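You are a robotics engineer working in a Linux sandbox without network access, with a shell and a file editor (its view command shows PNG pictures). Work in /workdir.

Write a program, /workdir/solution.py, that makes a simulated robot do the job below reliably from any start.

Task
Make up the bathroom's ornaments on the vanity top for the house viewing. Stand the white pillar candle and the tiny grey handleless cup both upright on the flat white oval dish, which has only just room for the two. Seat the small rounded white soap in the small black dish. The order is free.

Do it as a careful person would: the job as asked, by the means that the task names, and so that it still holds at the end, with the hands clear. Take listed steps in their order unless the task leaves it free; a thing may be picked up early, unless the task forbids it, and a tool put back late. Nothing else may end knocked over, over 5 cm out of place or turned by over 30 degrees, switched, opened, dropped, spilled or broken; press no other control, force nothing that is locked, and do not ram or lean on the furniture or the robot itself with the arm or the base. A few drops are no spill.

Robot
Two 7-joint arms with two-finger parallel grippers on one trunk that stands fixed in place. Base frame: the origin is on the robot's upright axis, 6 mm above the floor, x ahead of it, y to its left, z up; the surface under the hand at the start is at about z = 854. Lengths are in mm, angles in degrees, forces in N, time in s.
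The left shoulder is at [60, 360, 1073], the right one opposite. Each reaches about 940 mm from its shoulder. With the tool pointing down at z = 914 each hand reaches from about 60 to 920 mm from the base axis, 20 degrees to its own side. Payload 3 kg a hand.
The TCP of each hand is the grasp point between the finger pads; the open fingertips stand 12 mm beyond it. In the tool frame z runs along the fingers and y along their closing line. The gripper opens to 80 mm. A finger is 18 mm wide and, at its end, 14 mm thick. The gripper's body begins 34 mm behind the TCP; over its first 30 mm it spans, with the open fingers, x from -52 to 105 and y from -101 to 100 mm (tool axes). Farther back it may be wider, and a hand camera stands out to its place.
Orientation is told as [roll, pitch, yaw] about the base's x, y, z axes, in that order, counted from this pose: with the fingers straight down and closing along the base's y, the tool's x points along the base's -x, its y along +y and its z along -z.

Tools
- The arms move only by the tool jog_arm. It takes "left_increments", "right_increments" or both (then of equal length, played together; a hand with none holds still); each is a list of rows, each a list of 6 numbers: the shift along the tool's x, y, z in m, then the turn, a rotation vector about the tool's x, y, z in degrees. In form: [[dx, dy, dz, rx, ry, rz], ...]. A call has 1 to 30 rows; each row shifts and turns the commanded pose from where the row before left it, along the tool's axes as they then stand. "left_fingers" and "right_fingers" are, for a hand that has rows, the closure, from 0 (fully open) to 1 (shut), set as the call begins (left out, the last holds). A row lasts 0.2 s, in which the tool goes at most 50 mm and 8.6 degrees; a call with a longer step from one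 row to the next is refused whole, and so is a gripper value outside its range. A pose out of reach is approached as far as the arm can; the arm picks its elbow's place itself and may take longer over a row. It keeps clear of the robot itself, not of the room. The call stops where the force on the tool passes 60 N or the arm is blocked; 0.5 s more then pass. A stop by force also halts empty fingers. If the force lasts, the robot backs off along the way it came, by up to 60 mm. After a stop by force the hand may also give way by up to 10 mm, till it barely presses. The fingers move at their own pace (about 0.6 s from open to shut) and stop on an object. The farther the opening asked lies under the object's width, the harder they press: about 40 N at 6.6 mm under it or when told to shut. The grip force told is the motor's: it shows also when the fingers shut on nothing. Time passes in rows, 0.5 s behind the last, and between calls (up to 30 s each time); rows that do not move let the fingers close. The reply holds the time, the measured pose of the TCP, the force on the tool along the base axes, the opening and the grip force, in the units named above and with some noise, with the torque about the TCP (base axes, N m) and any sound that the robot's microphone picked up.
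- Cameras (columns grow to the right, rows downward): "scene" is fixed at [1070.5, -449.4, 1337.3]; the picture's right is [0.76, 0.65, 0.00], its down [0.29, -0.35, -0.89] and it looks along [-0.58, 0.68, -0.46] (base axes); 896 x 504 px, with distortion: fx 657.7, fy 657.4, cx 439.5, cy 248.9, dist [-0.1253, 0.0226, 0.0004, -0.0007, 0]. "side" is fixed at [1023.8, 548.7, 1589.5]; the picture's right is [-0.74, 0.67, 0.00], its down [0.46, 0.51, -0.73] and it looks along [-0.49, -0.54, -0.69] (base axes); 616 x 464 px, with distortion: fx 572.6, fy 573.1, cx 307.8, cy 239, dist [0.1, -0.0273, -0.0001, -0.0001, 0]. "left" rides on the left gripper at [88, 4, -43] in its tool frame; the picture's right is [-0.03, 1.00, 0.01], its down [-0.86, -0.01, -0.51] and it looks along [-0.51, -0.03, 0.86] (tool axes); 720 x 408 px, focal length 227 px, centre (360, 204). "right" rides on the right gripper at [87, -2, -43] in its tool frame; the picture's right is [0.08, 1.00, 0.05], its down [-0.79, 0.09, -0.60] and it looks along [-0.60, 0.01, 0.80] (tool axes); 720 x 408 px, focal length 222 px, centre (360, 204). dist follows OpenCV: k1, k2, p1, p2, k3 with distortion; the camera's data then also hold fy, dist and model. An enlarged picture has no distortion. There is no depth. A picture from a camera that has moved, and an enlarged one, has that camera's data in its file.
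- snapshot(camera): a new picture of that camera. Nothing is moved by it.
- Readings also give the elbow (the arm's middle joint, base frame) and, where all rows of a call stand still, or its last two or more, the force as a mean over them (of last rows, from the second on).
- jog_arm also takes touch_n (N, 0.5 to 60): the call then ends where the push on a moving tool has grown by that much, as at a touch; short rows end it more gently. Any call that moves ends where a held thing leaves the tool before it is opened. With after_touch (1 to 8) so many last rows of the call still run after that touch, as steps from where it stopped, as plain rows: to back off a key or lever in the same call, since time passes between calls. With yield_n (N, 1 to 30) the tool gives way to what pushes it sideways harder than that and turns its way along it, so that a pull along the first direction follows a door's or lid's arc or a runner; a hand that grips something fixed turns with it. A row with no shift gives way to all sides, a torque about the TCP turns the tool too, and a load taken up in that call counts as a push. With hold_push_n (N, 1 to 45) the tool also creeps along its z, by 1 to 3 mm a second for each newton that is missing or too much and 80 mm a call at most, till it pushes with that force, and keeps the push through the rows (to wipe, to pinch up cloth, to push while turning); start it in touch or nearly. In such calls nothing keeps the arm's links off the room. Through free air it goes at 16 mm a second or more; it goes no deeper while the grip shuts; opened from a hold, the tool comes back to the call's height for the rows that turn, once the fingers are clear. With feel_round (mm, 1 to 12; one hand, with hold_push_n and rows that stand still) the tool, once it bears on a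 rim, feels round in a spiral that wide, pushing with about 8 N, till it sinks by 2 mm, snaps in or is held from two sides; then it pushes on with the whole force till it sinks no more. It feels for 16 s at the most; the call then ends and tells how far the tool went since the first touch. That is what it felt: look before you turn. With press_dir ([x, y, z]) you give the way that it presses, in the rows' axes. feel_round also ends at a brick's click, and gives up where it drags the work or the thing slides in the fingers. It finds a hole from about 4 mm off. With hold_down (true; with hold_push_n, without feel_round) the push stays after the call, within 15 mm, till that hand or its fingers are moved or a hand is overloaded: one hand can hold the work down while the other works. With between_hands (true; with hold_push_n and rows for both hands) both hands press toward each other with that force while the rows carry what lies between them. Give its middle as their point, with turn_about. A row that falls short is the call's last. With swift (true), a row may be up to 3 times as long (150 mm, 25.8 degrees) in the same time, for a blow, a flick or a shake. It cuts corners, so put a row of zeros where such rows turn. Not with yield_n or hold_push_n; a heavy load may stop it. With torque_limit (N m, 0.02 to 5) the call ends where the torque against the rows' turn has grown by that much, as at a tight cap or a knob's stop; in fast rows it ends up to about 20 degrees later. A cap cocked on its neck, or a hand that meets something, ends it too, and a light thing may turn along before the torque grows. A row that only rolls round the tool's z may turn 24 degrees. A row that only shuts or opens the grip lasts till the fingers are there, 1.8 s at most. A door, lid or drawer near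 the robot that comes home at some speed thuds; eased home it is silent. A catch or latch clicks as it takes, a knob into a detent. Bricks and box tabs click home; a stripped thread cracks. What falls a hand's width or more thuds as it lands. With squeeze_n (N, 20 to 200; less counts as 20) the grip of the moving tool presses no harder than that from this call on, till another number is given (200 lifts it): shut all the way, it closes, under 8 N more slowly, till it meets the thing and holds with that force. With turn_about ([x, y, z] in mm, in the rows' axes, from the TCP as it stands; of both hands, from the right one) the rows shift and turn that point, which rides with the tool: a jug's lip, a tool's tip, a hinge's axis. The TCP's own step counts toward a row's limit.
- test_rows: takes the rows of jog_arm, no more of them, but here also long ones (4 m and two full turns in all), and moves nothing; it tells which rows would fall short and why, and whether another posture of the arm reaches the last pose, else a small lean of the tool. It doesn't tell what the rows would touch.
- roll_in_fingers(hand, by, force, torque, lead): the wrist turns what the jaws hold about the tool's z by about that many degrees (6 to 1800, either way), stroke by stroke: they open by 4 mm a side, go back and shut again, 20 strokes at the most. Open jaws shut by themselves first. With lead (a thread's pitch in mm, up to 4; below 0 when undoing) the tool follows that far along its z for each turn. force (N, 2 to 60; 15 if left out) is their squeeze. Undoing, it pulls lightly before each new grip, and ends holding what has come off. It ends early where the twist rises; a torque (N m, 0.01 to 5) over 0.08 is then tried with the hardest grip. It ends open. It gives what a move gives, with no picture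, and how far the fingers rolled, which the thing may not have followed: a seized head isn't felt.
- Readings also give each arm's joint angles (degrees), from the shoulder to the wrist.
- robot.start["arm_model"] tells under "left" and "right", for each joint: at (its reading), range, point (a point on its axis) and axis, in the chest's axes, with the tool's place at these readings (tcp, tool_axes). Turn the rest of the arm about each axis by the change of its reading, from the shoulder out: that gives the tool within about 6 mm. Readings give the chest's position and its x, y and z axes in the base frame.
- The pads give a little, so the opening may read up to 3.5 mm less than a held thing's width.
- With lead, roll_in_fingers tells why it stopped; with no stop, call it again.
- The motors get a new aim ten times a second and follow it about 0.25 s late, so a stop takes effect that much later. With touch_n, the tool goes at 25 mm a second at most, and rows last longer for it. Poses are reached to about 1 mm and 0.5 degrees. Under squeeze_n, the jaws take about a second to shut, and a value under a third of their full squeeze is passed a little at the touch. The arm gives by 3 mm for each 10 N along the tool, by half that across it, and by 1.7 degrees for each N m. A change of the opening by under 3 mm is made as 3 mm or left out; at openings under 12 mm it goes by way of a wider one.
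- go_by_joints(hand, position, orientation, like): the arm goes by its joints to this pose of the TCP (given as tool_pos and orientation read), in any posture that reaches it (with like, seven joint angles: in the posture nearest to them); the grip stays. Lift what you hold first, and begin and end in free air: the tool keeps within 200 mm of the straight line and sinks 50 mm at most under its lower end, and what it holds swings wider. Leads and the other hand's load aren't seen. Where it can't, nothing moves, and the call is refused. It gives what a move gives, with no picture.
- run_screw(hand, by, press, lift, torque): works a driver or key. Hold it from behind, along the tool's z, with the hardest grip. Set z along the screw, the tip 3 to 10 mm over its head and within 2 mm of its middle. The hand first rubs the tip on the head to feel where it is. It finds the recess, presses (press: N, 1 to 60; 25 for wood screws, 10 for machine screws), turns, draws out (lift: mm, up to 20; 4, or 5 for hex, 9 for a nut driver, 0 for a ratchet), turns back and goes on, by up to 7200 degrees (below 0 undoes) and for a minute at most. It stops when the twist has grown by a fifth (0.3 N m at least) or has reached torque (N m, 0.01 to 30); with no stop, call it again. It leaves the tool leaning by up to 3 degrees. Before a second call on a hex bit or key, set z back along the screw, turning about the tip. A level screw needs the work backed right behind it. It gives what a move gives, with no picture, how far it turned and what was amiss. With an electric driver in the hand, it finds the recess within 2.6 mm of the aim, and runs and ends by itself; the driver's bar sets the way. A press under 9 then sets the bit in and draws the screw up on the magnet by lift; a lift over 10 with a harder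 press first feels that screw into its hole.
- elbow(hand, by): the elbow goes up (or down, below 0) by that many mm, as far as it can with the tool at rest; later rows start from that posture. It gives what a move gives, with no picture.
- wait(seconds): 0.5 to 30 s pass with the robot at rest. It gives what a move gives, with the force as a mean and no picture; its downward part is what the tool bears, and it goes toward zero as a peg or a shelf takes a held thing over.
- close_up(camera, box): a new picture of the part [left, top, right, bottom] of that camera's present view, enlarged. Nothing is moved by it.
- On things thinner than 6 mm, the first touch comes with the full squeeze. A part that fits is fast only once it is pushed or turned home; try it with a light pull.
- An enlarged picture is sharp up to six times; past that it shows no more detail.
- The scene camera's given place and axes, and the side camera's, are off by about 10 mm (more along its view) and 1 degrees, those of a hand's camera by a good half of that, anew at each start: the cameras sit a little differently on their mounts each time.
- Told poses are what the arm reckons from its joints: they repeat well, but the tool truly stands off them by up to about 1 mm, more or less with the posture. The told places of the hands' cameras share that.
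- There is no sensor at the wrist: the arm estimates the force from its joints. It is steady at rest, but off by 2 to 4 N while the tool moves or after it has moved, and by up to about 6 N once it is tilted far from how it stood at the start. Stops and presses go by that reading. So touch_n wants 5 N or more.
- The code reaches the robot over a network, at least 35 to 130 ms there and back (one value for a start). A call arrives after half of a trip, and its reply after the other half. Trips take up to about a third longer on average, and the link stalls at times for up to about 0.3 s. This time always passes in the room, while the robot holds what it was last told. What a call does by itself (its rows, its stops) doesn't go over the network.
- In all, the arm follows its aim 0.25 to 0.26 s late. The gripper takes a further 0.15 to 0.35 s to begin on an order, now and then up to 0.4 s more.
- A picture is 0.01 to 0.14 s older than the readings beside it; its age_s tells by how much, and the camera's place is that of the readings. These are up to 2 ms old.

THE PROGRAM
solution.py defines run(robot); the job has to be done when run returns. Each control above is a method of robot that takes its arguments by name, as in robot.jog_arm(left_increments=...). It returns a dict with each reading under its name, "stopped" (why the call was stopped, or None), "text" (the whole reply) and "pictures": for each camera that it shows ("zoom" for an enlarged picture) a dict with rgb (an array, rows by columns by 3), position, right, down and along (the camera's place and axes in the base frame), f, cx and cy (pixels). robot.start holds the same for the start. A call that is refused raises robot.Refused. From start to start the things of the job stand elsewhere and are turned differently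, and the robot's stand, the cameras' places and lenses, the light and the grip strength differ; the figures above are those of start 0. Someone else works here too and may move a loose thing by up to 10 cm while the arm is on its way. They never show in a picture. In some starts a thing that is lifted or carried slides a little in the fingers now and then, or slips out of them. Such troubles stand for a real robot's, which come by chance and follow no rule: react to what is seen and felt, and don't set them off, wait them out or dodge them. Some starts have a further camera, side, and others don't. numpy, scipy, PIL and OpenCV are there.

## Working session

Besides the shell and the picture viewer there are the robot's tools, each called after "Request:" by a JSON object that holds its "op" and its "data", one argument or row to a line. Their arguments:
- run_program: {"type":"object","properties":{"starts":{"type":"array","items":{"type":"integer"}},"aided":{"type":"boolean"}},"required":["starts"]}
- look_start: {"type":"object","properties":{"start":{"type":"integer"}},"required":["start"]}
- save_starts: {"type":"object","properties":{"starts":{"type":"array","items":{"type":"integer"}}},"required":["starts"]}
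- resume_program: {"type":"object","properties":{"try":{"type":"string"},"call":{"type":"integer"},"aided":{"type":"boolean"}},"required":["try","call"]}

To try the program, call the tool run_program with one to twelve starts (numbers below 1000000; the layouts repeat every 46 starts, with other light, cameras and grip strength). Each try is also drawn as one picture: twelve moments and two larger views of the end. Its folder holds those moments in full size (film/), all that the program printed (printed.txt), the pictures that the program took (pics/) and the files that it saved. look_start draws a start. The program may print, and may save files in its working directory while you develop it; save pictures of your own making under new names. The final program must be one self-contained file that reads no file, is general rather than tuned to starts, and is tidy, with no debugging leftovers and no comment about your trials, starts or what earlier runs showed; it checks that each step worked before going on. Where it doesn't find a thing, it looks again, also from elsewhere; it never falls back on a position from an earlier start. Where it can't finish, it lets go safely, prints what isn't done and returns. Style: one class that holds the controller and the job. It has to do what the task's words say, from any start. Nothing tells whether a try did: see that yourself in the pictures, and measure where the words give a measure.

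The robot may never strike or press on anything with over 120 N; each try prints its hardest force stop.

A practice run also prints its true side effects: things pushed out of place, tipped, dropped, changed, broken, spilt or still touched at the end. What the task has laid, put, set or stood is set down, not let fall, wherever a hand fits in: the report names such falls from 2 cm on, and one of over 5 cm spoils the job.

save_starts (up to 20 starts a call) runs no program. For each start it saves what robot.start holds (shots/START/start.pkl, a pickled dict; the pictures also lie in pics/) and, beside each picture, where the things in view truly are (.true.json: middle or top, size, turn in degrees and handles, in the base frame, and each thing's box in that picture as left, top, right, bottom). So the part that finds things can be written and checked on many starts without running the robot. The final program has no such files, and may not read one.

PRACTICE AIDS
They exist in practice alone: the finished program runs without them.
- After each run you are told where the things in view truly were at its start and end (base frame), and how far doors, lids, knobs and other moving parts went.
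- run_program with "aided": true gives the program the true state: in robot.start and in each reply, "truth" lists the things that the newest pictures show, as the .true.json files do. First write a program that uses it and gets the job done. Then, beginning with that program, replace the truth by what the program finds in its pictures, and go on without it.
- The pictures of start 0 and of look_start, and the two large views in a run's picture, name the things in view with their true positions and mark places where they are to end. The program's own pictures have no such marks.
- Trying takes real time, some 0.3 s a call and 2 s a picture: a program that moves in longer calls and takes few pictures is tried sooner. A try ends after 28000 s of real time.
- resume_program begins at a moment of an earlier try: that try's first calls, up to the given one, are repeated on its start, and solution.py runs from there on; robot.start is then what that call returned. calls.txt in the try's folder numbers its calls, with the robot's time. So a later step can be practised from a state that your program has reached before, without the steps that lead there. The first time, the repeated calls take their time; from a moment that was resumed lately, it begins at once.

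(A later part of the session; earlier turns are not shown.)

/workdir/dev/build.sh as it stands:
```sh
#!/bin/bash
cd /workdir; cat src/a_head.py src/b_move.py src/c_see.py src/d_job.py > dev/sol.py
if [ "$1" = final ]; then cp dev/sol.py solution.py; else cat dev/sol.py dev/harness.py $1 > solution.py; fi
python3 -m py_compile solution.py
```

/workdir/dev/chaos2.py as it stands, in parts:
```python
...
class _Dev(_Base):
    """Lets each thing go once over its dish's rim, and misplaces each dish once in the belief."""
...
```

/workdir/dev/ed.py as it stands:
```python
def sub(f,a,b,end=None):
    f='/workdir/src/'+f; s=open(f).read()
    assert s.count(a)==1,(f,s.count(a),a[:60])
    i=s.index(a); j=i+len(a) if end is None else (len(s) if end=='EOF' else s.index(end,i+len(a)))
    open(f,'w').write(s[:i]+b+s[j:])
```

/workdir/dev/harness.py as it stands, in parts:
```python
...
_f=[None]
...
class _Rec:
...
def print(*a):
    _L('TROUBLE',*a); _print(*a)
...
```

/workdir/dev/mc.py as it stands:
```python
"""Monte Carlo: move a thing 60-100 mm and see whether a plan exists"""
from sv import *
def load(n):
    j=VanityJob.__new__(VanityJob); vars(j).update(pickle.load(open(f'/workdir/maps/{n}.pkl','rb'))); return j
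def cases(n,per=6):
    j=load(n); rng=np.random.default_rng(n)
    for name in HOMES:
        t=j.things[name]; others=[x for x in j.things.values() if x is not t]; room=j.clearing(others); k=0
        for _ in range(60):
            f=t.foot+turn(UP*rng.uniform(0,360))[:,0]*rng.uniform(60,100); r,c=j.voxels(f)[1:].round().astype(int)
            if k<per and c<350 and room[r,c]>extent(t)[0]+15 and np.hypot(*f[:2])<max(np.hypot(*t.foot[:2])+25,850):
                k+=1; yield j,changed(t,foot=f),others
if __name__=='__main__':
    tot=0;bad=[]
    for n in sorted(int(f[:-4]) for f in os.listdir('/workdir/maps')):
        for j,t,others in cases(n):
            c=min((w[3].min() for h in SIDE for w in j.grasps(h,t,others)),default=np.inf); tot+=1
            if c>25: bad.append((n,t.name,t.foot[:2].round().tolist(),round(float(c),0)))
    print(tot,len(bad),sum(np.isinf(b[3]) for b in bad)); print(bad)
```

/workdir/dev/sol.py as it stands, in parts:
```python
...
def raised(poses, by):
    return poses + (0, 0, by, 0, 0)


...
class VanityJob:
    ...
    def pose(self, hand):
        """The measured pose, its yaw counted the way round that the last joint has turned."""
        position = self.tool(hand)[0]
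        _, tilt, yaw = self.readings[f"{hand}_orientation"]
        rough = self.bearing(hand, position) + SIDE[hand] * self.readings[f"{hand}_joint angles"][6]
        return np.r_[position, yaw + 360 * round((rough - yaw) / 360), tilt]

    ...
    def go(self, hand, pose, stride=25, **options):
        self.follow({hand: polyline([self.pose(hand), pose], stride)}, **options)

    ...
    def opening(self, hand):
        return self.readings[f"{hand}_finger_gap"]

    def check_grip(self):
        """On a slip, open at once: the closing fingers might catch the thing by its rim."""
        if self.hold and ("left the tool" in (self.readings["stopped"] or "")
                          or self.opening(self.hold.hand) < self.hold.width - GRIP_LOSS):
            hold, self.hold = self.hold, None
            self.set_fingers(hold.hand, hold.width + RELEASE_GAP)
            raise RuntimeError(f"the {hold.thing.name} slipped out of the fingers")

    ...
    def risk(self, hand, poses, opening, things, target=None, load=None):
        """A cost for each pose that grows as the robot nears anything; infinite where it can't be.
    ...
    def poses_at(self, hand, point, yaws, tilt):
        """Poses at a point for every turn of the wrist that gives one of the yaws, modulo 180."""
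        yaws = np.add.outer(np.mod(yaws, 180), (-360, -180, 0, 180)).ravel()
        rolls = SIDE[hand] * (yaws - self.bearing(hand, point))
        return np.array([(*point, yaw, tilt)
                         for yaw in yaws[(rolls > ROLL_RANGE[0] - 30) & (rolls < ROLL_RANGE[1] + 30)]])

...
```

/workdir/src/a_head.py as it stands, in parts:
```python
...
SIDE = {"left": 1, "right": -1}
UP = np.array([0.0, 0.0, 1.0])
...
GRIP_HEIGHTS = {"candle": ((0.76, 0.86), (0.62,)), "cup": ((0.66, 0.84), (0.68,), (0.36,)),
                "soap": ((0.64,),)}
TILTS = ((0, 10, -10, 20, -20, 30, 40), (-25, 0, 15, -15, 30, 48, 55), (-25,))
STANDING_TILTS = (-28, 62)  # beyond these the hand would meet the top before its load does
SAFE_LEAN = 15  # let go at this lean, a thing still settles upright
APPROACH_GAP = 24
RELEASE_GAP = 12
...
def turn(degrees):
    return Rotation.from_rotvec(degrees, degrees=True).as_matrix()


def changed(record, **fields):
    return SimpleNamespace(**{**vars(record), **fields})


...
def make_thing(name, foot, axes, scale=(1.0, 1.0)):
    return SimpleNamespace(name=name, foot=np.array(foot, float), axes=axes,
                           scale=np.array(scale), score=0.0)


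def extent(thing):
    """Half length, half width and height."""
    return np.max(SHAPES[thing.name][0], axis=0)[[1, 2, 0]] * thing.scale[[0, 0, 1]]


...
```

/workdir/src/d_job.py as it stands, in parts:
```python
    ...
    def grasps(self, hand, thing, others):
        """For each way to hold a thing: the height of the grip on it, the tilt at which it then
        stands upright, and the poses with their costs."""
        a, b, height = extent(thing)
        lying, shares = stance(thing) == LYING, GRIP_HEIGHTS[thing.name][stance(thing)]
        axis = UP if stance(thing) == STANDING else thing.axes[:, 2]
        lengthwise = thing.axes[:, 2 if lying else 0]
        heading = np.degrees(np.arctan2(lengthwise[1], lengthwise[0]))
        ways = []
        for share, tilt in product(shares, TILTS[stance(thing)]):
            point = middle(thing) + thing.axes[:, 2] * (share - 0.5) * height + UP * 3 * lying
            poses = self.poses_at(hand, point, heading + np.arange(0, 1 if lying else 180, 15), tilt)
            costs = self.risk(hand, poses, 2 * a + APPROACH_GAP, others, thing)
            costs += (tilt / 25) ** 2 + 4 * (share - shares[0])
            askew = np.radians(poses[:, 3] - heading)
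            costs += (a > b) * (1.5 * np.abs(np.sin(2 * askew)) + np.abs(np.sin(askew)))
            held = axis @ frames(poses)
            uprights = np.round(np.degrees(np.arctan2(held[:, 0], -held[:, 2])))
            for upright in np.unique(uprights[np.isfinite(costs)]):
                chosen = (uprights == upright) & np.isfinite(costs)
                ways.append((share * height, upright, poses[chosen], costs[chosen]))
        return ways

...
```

```bash
cd /workdir/dev; cat > x9.py <<'E'
import sv
from mc import *
B=[(1, 'soap', [729.0, -152.0]), (1, 'soap', [715.0, -167.0]), (3, 'candle', [573.0, -71.0]), (14, 'soap', [612.0, 309.0]), (16, 'cup', [636.0, 327.0]), (18, 'soap', [791.0, -336.0]), (19, 'soap', [596.0, -207.0]), (23, 'cup', [830.0, 265.0]),(23, 'cup', [831.0, 277.0]), (24, 'soap', [595.0, -289.0])]
f0=sv.frames
for n,name,xy in B:
    j=load(n); t=j.things[name]; others=[x for x in j.things.values() if x is not t]; t=changed(t,foot=np.r_[xy,t.foot[2]]); o=f'{n} {name}'
    for rolls in ((0,),(-12,12),(-25,25)):
        best=(np.inf,)
        for roll in rolls:
            sv.frames=lambda p:f0(p)@turn((roll,0,0))
            for hand in SIDE:
                for tilt in range(-40,71,10):
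                  for sh in (.66,.82):
                    P=j.poses_at(hand,t.foot+UP*sh*extent(t)[2],np.arange(0,180,5),tilt); c=j.risk(hand,P,2*extent(t)[0]+16,others,t)
                    best=min(best,(round(float(c.min())) if np.isfinite(c.min()) else np.inf,hand[0],int(P[c.argmin(),3]),tilt,roll,sh))
        o+=f' | {best}'
    print(o)
E
python3 x9.py
```

```text
1 soap | (13, 'r', 150, -30, 0, 0.82) | (11, 'r', 165, -30, 12, 0.82) | (inf,)
1 soap | (inf,) | (18, 'r', 130, -30, -12, 0.82) | (inf,)
3 candle | (6, 'r', 130, 70, 0, 0.82) | (5, 'r', 115, 70, 12, 0.82) | (5, 'r', 100, 70, 25, 0.82)
14 soap | (4, 'l', -80, -30, 0, 0.82) | (4, 'l', 65, 60, 12, 0.82) | (5, 'l', 60, 50, 25, 0.82)
16 cup | (2, 'l', 95, 70, 0, 0.82) | (2, 'l', 80, 70, 12, 0.82) | (2, 'l', 115, 70, -25, 0.82)
18 soap | (inf,) | (8, 'r', -40, 20, -12, 0.82) | (inf,)
19 soap | (6, 'l', -30, -30, 0, 0.82) | (4, 'r', -20, -30, 12, 0.82) | (7, 'r', 145, 60, -25, 0.82)
23 cup | (inf,) | (inf,) | (13, 'l', -75, 50, -25, 0.82)
23 cup | (inf,) | (inf,) | (inf,)
24 soap | (5, 'l', -50, -30, 0, 0.82) | (5, 'l', -85, -30, -12, 0.82) | (5, 'r', 80, 50, 25, 0.82)
```

```bash
cd /workdir/dev; cat > e_.py <<'E'
from ed import sub
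sub('a_head.py','TILTS = ((0, 10, -10, 20, -20, 30, 40),','TILTS = ((0, 10, -10, 20, -20, 30, -28, 40, 50, 60),')
sub('a_head.py','"soap": ((0.64,),)','"soap": ((0.64, 0.76),)')
sub('a_head.py','APPROACH_GAP = 24','APPROACH_GAP = 20')
sub('d_job.py','1 if lying else 180, 15)','1 if lying else 180, 10)')
sub('d_job.py','4 * (share - shares[0])','10 * (share - shares[0])')
E
python3 e_.py; ./build.sh; python3 mc.py
```

```text
484 4 4
[(1, 'soap', [715.0, -167.0], inf), (3, 'candle', [573.0, -71.0], inf), (18, 'soap', [791.0, -336.0], inf), (23, 'cup', [830.0, 265.0], inf)]
```

Request:
{"op": "run_program", "data": {
  "starts": [24,27,28,29,30],
  "aided": true
}}

```text
start 24: the program ran to its end; ended at 297 s after 397 calls; force stops 0; side effects: none; picture: runs/016_start24/film.png
truly, at the start (base frame, mm): pillar candle middle [680.0, 179.0, 898.0], turned -170.0 degrees; oval candle dish middle [556.0, 79.0, 866.0], turned -12.0 degrees; votive cup middle [792.0, -180.0, 886.0], turned 83.0 degrees; guest soap middle [534.0, -215.0, 879.0], turned 87.0 degrees; guest soap dish top [654.0, -108.0, 864.0], turned 99.0 degrees; lid middle [658.0, -371.0, 1062.0], turned 148.0 degrees; mouthwash bottle middle [658.0, -371.0, 967.0], turned 148.0 degrees; small soap dish middle [654.0, -108.0, 866.0], turned 99.0 degrees; box of bandages middle [668.0, 363.0, 913.0], turned 58.0 degrees
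truly, at the end (base frame, mm): pillar candle middle [578.0, 74.0, 902.0], turned -160.0 degrees; oval candle dish middle [556.0, 79.0, 866.0], turned -12.0 degrees; votive cup middle [528.0, 86.0, 890.0], turned 81.0 degrees; guest soap middle [655.0, -108.0, 883.0], turned 91.0 degrees; guest soap dish top [654.0, -108.0, 864.0], turned 99.0 degrees; lid middle [658.0, -371.0, 1062.0], turned 148.0 degrees; mouthwash bottle middle [658.0, -371.0, 967.0], turned 148.0 degrees; fan switch middle [176.0, -795.0, 1193.0], turned to -7.0 degrees (shut -7.0, open 7.0); box of bandages middle [668.0, 363.0, 913.0], turned 58.0 degrees
truly, parts that move: hair dryer switch slides from 0 (shut) to 18 (open) mm: -0 at the start, -0 to -0 on the way, -0 at the end; spray bottle trigger turns from 0 (shut) to 20 (open) degrees: -0 at the start, -0 to -0 on the way, -0 at the end; top left vanity drawer slides from 0 (shut) to 615 (open) mm: 0 at the start, 0 to 0 on the way, 0 at the end; top right vanity drawer slides from 0 (shut) to 615 (open) mm: 0 at the start, 0 to 0 on the way, 0 at the end; second left vanity drawer slides from 0 (shut) to 615 (open) mm: 0 at the start, 0 to 0 on the way, 0 at the end; fan switch turns from -7 (shut) to 7 (open) degrees: -7 at the start, -7 to -7 on the way, -7 at the end

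start 27: the program ran to its end; ended at 389 s after 529 calls; force stops 0; side effects: none; picture: runs/016_start27/film.png
truly, at the start (base frame, mm): pillar candle middle [553.0, -135.0, 898.0], turned 80.0 degrees; oval candle dish middle [592.0, 37.0, 865.0], turned 24.0 degrees; votive cup middle [557.0, -258.0, 885.0], turned -112.0 degrees; guest soap middle [707.0, -38.0, 878.0], turned -153.0 degrees; guest soap dish top [760.0, 101.0, 863.0], turned 89.0 degrees; toilet roll middle [694.0, 273.0, 907.0], turned 153.0 degrees; lid middle [713.0, -384.0, 1112.0], turned 5.0 degrees; small soap dish middle [760.0, 101.0, 865.0], turned 89.0 degrees; toilet cleaner bottle middle [713.0, -384.0, 991.0], turned 5.0 degrees; measuring jug middle [883.0, 301.0, 932.0], turned -108.0 degrees; wide-tooth comb middle [835.0, -243.0, 862.0], turned -76.0 degrees
truly, at the end (base frame, mm): pillar candle middle [612.0, 47.0, 902.0], turned 64.0 degrees; oval candle dish middle [592.0, 37.0, 865.0], turned 24.0 degrees; votive cup middle [566.0, 26.0, 889.0], turned -113.0 degrees; guest soap middle [759.0, 101.0, 882.0], turned -109.0 degrees; guest soap dish top [759.0, 101.0, 863.0], turned 89.0 degrees; lid middle [713.0, -384.0, 1112.0], turned 5.0 degrees; fan switch middle [145.0, -791.0, 1192.0], turned to -7.0 degrees (shut -7.0, open 7.0); toilet cleaner bottle middle [713.0, -384.0, 991.0], turned 5.0 degrees
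truly, parts that move: fan switch turns from -7 (shut) to 7 (open) degrees: -7 at the start, -7 to -7 on the way, -7 at the end; hair dryer switch slides from 0 (shut) to 18 (open) mm: -0 at the start, -0 to -0 on the way, -0 at the end; top left vanity drawer slides from 0 (shut) to 615 (open) mm: 0 at the start, 0 to 0 on the way, 0 at the end; second left vanity drawer slides from 0 (shut) to 615 (open) mm: 0 at the start, 0 to 0 on the way, 0 at the end; third left vanity drawer slides from 0 (shut) to 615 (open) mm: 0 at the start, 0 to 0 on the way, 0 at the end; top right vanity drawer slides from 0 (shut) to 615 (open) mm: 0 at the start, 0 to 0 on the way, 0 at the end
Looking again: the candle is not where it should be.

start 28: the program ran to its end; ended at 285 s after 396 calls; force stops 0; side effects: none; picture: runs/016_start28/film.png
truly, at the start (base frame, mm): pillar candle middle [560.0, 348.0, 905.0], turned -175.0 degrees; oval candle dish middle [673.0, 274.0, 873.0], turned -164.0 degrees; votive cup middle [770.0, -194.0, 893.0], turned -113.0 degrees; guest soap middle [548.0, 139.0, 886.0], turned 25.0 degrees; guest soap dish top [793.0, 4.0, 871.0], turned 85.0 degrees; toilet roll middle [597.0, -136.0, 916.0], turned -179.0 degrees; small soap dish middle [793.0, 4.0, 873.0], turned 85.0 degrees; toilet roll middle [596.0, 521.0, 916.0], turned -104.0 degrees; wide-tooth comb middle [912.0, -77.0, 869.0], turned -105.0 degrees; hair dryer middle [931.0, -305.0, 897.0], turned 92.0 degrees
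truly, at the end (base frame, mm): pillar candle middle [695.0, 281.0, 909.0], turned 168.0 degrees; oval candle dish middle [673.0, 274.0, 873.0], turned -164.0 degrees; votive cup middle [646.0, 265.0, 897.0], turned -84.0 degrees; guest soap middle [795.0, 4.0, 890.0], turned 17.0 degrees; guest soap dish top [793.0, 4.0, 871.0], turned 85.0 degrees; toilet roll middle [596.0, 521.0, 916.0], turned -104.0 degrees
truly, parts that move: top left vanity drawer slides from 0 (shut) to 615 (open) mm: 0 at the start, 0 to 0 on the way, 0 at the end; hair dryer switch slides from 0 (shut) to 18 (open) mm: -0 at the start, -0 to -0 on the way, -0 at the end; top right vanity drawer slides from 0 (shut) to 615 (open) mm: 0 at the start, 0 to 0 on the way, 0 at the end; second left vanity drawer slides from 0 (shut) to 615 (open) mm: 0 at the start, 0 to 0 on the way, 0 at the end; second right vanity drawer slides from 0 (shut) to 615 (open) mm: 0 at the start, 0 to 0 on the way, 0 at the end

start 29: the program ran to its end; ended at 295 s after 401 calls; force stops 0; side effects: none; picture: runs/016_start29/film.png
truly, at the start (base frame, mm): pillar candle middle [553.0, -167.0, 900.0], turned -94.0 degrees; oval candle dish middle [681.0, 257.0, 868.0], turned 122.0 degrees; votive cup middle [595.0, -19.0, 888.0], turned 173.0 degrees; guest soap middle [607.0, 432.0, 881.0], turned 39.0 degrees; guest soap dish top [797.0, -4.0, 866.0], turned 120.0 degrees; junior shampoo bottle flip lid middle [787.0, -206.0, 1062.0], turned to -0.0 degrees (shut 0.0, open 150.0); junior shampoo bottle middle [787.0, -206.0, 959.0], turned 61.0 degrees; small soap dish middle [797.0, -4.0, 868.0], turned 120.0 degrees; hair dryer middle [959.0, -248.0, 892.0],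 turned 96.0 degrees; measuring jug middle [849.0, 525.0, 934.0], turned -63.0 degrees; wide-tooth comb middle [938.0, 24.0, 864.0], turned -26.0 degrees; hair dryer switch middle [983.0, -288.0, 909.0], slid to -0.0 (shut 0.0, open 18.0)
truly, at the end (base frame, mm): pillar candle middle [693.0, 238.0, 904.0], turned -93.0 degrees; oval candle dish middle [681.0, 257.0, 868.0], turned 122.0 degrees; votive cup middle [666.0, 281.0, 892.0], turned 175.0 degrees; guest soap middle [796.0, -3.0, 885.0], turned 132.0 degrees; guest soap dish top [797.0, -4.0, 866.0], turned 120.0 degrees; fan switch middle [277.0, -699.0, 1195.0], turned to -7.0 degrees (shut -7.0, open 7.0)
truly, parts that move: junior shampoo bottle flip lid turns from 0 (shut) to 150 (open) degrees: -0 at the start, -0 to -0 on the way, -0 at the end; hair dryer switch slides from 0 (shut) to 18 (open) mm: -0 at the start, -0 to -0 on the way, -0 at the end; fan switch turns from -7 (shut) to 7 (open) degrees: -7 at the start, -7 to -7 on the way, -7 at the end; spray bottle trigger turns from 0 (shut) to 20 (open) degrees: -0 at the start, -0 to -0 on the way, -0 at the end; top left vanity drawer slides from 0 (shut) to 615 (open) mm: 0 at the start, 0 to 0 on the way, 0 at the end; second left vanity drawer slides from 0 (shut) to 615 (open) mm: 0 at the start, 0 to 0 on the way, 0 at the end; top right vanity drawer slides from 0 (shut) to 615 (open) mm: 0 at the start, 0 to 0 on the way, 0 at the end; third left vanity drawer slides from 0 (shut) to 615 (open) mm: 0 at the start, 0 to 0 on the way, 0 at the end

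start 30: the program ran to its end; ended at 304 s after 394 calls; force stops 0; side effects: none; picture: runs/016_start30/film.png
truly, at the start (base frame, mm): pillar candle middle [628.0, -47.0, 890.0], turned 99.0 degrees; oval candle dish middle [586.0, 74.0, 858.0], turned -35.0 degrees; votive cup middle [662.0, 337.0, 878.0], turned -60.0 degrees; guest soap middle [614.0, -212.0, 871.0], turned -121.0 degrees; guest soap dish top [812.0, -173.0, 856.0], turned -164.0 degrees; body lotion pump bottle pump middle [765.0, -21.0, 1050.0], slid to -0.0 (shut 0.0, open 13.0); body lotion pump bottle middle [761.0, -30.0, 940.0], turned -112.0 degrees; measuring jug middle [835.0, 421.0, 924.0], turned -35.0 degrees; small soap dish middle [812.0, -173.0, 858.0], turned -164.0 degrees; face cloth middle [947.0, 177.0, 855.0], its own corners [[1105.0, 43.0, 855.0], [1082.0, 325.0, 856.0], [798.0, 306.0, 855.0], [821.0, 25.0, 856.0]], 100% lying open
truly, at the end (base frame, mm): pillar candle middle [605.0, 62.0, 894.0], turned 96.0 degrees; oval candle dish middle [586.0, 74.0, 858.0], turned -35.0 degrees; votive cup middle [563.0, 92.0, 882.0], turned -60.0 degrees; guest soap middle [812.0, -173.0, 875.0], turned -111.0 degrees; guest soap dish top [812.0, -173.0, 856.0], turned -164.0 degrees
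truly, parts that move: body lotion pump bottle pump slides from 0 (shut) to 13 (open) mm: -0 at the start, -0 to -0 on the way, -0 at the end; spray bottle trigger turns from 0 (shut) to 20 (open) degrees: -0 at the start, -0 to -0 on the way, -0 at the end; hair dryer switch slides from 0 (shut) to 18 (open) mm: -0 at the start, -0 to -0 on the way, -0 at the end; top left vanity drawer slides from 0 (shut) to 615 (open) mm: 0 at the start, 0 to 0 on the way, 0 at the end; top right vanity drawer slides from 0 (shut) to 615 (open) mm: 0 at the start, 0 to 0 on the way, 0 at the end; second left vanity drawer slides from 0 (shut) to 615 (open) mm: 0 at the start, 0 to 0 on the way, 0 at the end; second right vanity drawer slides from 0 (shut) to 615 (open) mm: 0 at the start, 0 to 0 on the way, 0 at the end
```

```bash
cd /workdir; python3 dev/rep.py runs/016_* | cut -c1-190; sed -n '249,252p' runs/015_start24/calls.txt | cut -c1-110; cat > dev/slip.py <<'E'

def run(robot):
    _f[0]=open('dev.txt','w'); r=_Rec(robot); j=r.job=_Dev.__new__(_Dev); j.robot=r; j.readings=robot.start
    j.hold=SimpleNamespace(hand='left',thing=make_thing('candle',(0,0,55),np.eye(3)),width=49.9)
    try: j.check_grip()
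    except RuntimeError as e: print(e)
    j.go('left',raised(j.pose('left'),150)); print(j.opening('left'))
E
dev/build.sh dev/slip.py
```

```text
016_start24 candle (23,-0,36) t0 cup (29,1,24) t0 soap (0,-1,17) t0 | surveys 2 minconf (0.64, 'soap') rise [0, 0, 0] risk 1.3 plan ['0.6'] slides 0
016_start27 candle (22,1,37) t0 cup (28,1,24) t0 soap (0,0,17) t0 | surveys 3 minconf (0.26, 'candle') rise [0, 0, 0] risk 5.0 plan ['0.8'] slides 0
016_start28 candle (23,-1,36) t0 cup (28,1,24) t0 soap (0,-2,17) t0 | surveys 2 minconf (0.75, 'soap') rise [0, 16, 0] risk 4.0 plan ['7.9'] slides 0
016_start29 candle (22,-0,36) t0 cup (28,0,24) t0 soap (1,0,17) t0 | surveys 2 minconf (0.66, 'candle') rise [0, 0, 0] risk 2.3 plan ['2.1'] slides 0
016_start30 candle (22,1,36) t0 cup (29,2,24) t0 soap (0,0,17) t0 | surveys 2 minconf (0.64, 'soap') rise [0, 0, 0] risk 2.6 plan ['1.1'] slides 0
249 196.6 s jog_arm
250 198.1 s jog_arm
251 200.1 s wait
252 202.3 s jog_arm
```

Request:
{"op": "resume_program", "data": {
  "try": "015_start24",
  "call": 250,
  "aided": true
}}

```text
start 24: the program crashed; ended at 198 s after 0 calls; force stops 0; side effects: candle is still touched; picture: runs/017_start24/film.png
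truly, at the start (base frame, mm): pillar candle middle [680.0, 179.0, 898.0], turned -170.0 degrees; oval candle dish middle [556.0, 79.0, 866.0], turned -12.0 degrees; votive cup middle [792.0, -180.0, 886.0], turned 83.0 degrees; guest soap middle [534.0, -215.0, 879.0], turned 87.0 degrees; guest soap dish top [654.0, -108.0, 864.0], turned 99.0 degrees; lid middle [658.0, -371.0, 1062.0], turned 148.0 degrees; mouthwash bottle middle [658.0, -371.0, 967.0], turned 148.0 degrees; small soap dish middle [654.0, -108.0, 866.0], turned 99.0 degrees; box of bandages middle [668.0, 363.0, 913.0], turned 58.0 degrees
truly, at the end (base frame, mm): pillar candle middle [681.0, 180.0, 898.0], turned -170.0 degrees; oval candle dish middle [556.0, 79.0, 866.0], turned -12.0 degrees; votive cup middle [527.0, 86.0, 890.0], turned 82.0 degrees; guest soap middle [654.0, -107.0, 883.0], turned 89.0 degrees; guest soap dish top [654.0, -108.0, 864.0], turned 99.0 degrees; box of bandages middle [668.0, 363.0, 913.0], turned 58.0 degrees; measuring jug middle [879.0, 352.0, 933.0], turned -42.0 degrees; top left vanity drawer middle [815.0, 68.0, 742.0], slid to 0.0 (shut 0.0, open 615.0); face cloth middle [950.0, 96.0, 863.0], its own corners [[1094.0, -54.0, 863.0], [1099.0, 229.0, 864.0], [815.0, 239.0, 863.0], [809.0, -43.0, 865.0]], 100% lying open; small soap dish middle [654.0, -108.0, 866.0], turned 99.0 degrees; lid middle [658.0, -371.0, 1062.0], turned 148.0 degrees; mouthwash bottle middle [658.0, -371.0, 967.0], turned 148.0 degrees; second left vanity drawer middle [815.0, 68.0, 606.0], slid to 0.0 (shut 0.0, open 615.0); sponge middle [854.0, 509.0, 876.0]; rubber duck middle [1003.0, 482.0, 898.0], turned -133.0 degrees
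truly, parts that move: hair dryer switch slides from 0 (shut) to 18 (open) mm: -0 at the start, -0 to -0 on the way, -0 at the end; spray bottle trigger turns from 0 (shut) to 20 (open) degrees: -0 at the start, -0 to -0 on the way, -0 at the end; top left vanity drawer slides from 0 (shut) to 615 (open) mm: 0 at the start, 0 to 0 on the way, 0 at the end; top right vanity drawer slides from 0 (shut) to 615 (open) mm: 0 at the start, 0 to 0 on the way, 0 at the end; second left vanity drawer slides from 0 (shut) to 615 (open) mm: 0 at the start, 0 to 0 on the way, 0 at the end
Traceback (most recent call last):
  File "solution.py", line 1356, in run
    try: j.check_grip()
         ~~~~~~~~~~~~^^
  File "solution.py", line 374, in check_grip
    self.set_fingers(hold.hand, hold.width + RELEASE_GAP)
    ~~~~~~~~~~~~~~~~^^^^^^^^^^^^^^^^^^^^^^^^^^^^^^^^^^^^^
  File "solution.py", line 358, in set_fingers
    self.jog({hand: np.tile(self.pose(hand), (5, 1))}, squeeze_n=SQUEEZE,
                            ~~~~~~~~~^^^^^^
  File "solution.py", line 291, in pose
    rough = self.bearing(hand, position) + SIDE[hand] * self.readings[f"{hand}_joint angles"][6]
            ~~~~~~~~~~~~^^^^^^^^^^^^^^^^
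  File "solution.py", line 279, in bearing
    away = poses[..., :2] - self.shoulder[hand][:2]
                            ^^^^^^^^^^^^^
AttributeError: '_Dev' object has no attribute 'shoulder'
```

```bash
cd /workdir; sed -i "s/j.robot=r; j.readings/j.shoulder={'left':np.array([60,360,1073.])}; j.robot=r; j.readings/" dev/slip.py; dev/build.sh dev/slip.py
```

```text
(no output)
```

Request:
{"op": "resume_program", "data": {
  "try": "015_start24",
  "call": 250,
  "aided": true
}}

```text
start 24: the program ran to its end; ended at 202 s after 2 calls; force stops 0; side effects: none; picture: runs/018_start24/film.png
truly, at the start (base frame, mm): pillar candle middle [680.0, 179.0, 898.0], turned -170.0 degrees; oval candle dish middle [556.0, 79.0, 866.0], turned -12.0 degrees; votive cup middle [792.0, -180.0, 886.0], turned 83.0 degrees; guest soap middle [534.0, -215.0, 879.0], turned 87.0 degrees; guest soap dish top [654.0, -108.0, 864.0], turned 99.0 degrees; lid middle [658.0, -371.0, 1062.0], turned 148.0 degrees; mouthwash bottle middle [658.0, -371.0, 967.0], turned 148.0 degrees; small soap dish middle [654.0, -108.0, 866.0], turned 99.0 degrees; box of bandages middle [668.0, 363.0, 913.0], turned 58.0 degrees
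truly, at the end (base frame, mm): pillar candle middle [681.0, 181.0, 898.0], turned -170.0 degrees; oval candle dish middle [556.0, 79.0, 866.0], turned -12.0 degrees; votive cup middle [527.0, 86.0, 890.0], turned 82.0 degrees; guest soap middle [654.0, -107.0, 883.0], turned 89.0 degrees; guest soap dish top [654.0, -108.0, 864.0], turned 99.0 degrees; box of bandages middle [668.0, 363.0, 913.0], turned 58.0 degrees; measuring jug middle [879.0, 352.0, 933.0], turned -42.0 degrees; lid middle [658.0, -371.0, 1062.0], turned 148.0 degrees; face cloth middle [950.0, 96.0, 863.0], its own corners [[1094.0, -54.0, 863.0], [1099.0, 229.0, 864.0], [815.0, 239.0, 863.0], [809.0, -43.0, 865.0]], 100% lying open; small soap dish middle [654.0, -108.0, 866.0], turned 99.0 degrees; mouthwash bottle middle [658.0, -371.0, 967.0], turned 148.0 degrees; top left vanity drawer middle [815.0, 68.0, 742.0], slid to 0.0 (shut 0.0, open 615.0); sponge middle [854.0, 509.0, 876.0]
truly, parts that move: top left vanity drawer slides from 0 (shut) to 615 (open) mm: 0 at the start, 0 to 0 on the way, 0 at the end; second left vanity drawer slides from 0 (shut) to 615 (open) mm: 0 at the start, 0 to 0 on the way, 0 at the end; fan switch turns from -7 (shut) to 7 (open) degrees: -7 at the start, -7 to -7 on the way, -7 at the end
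the candle slipped out of the fingers
62.0
```

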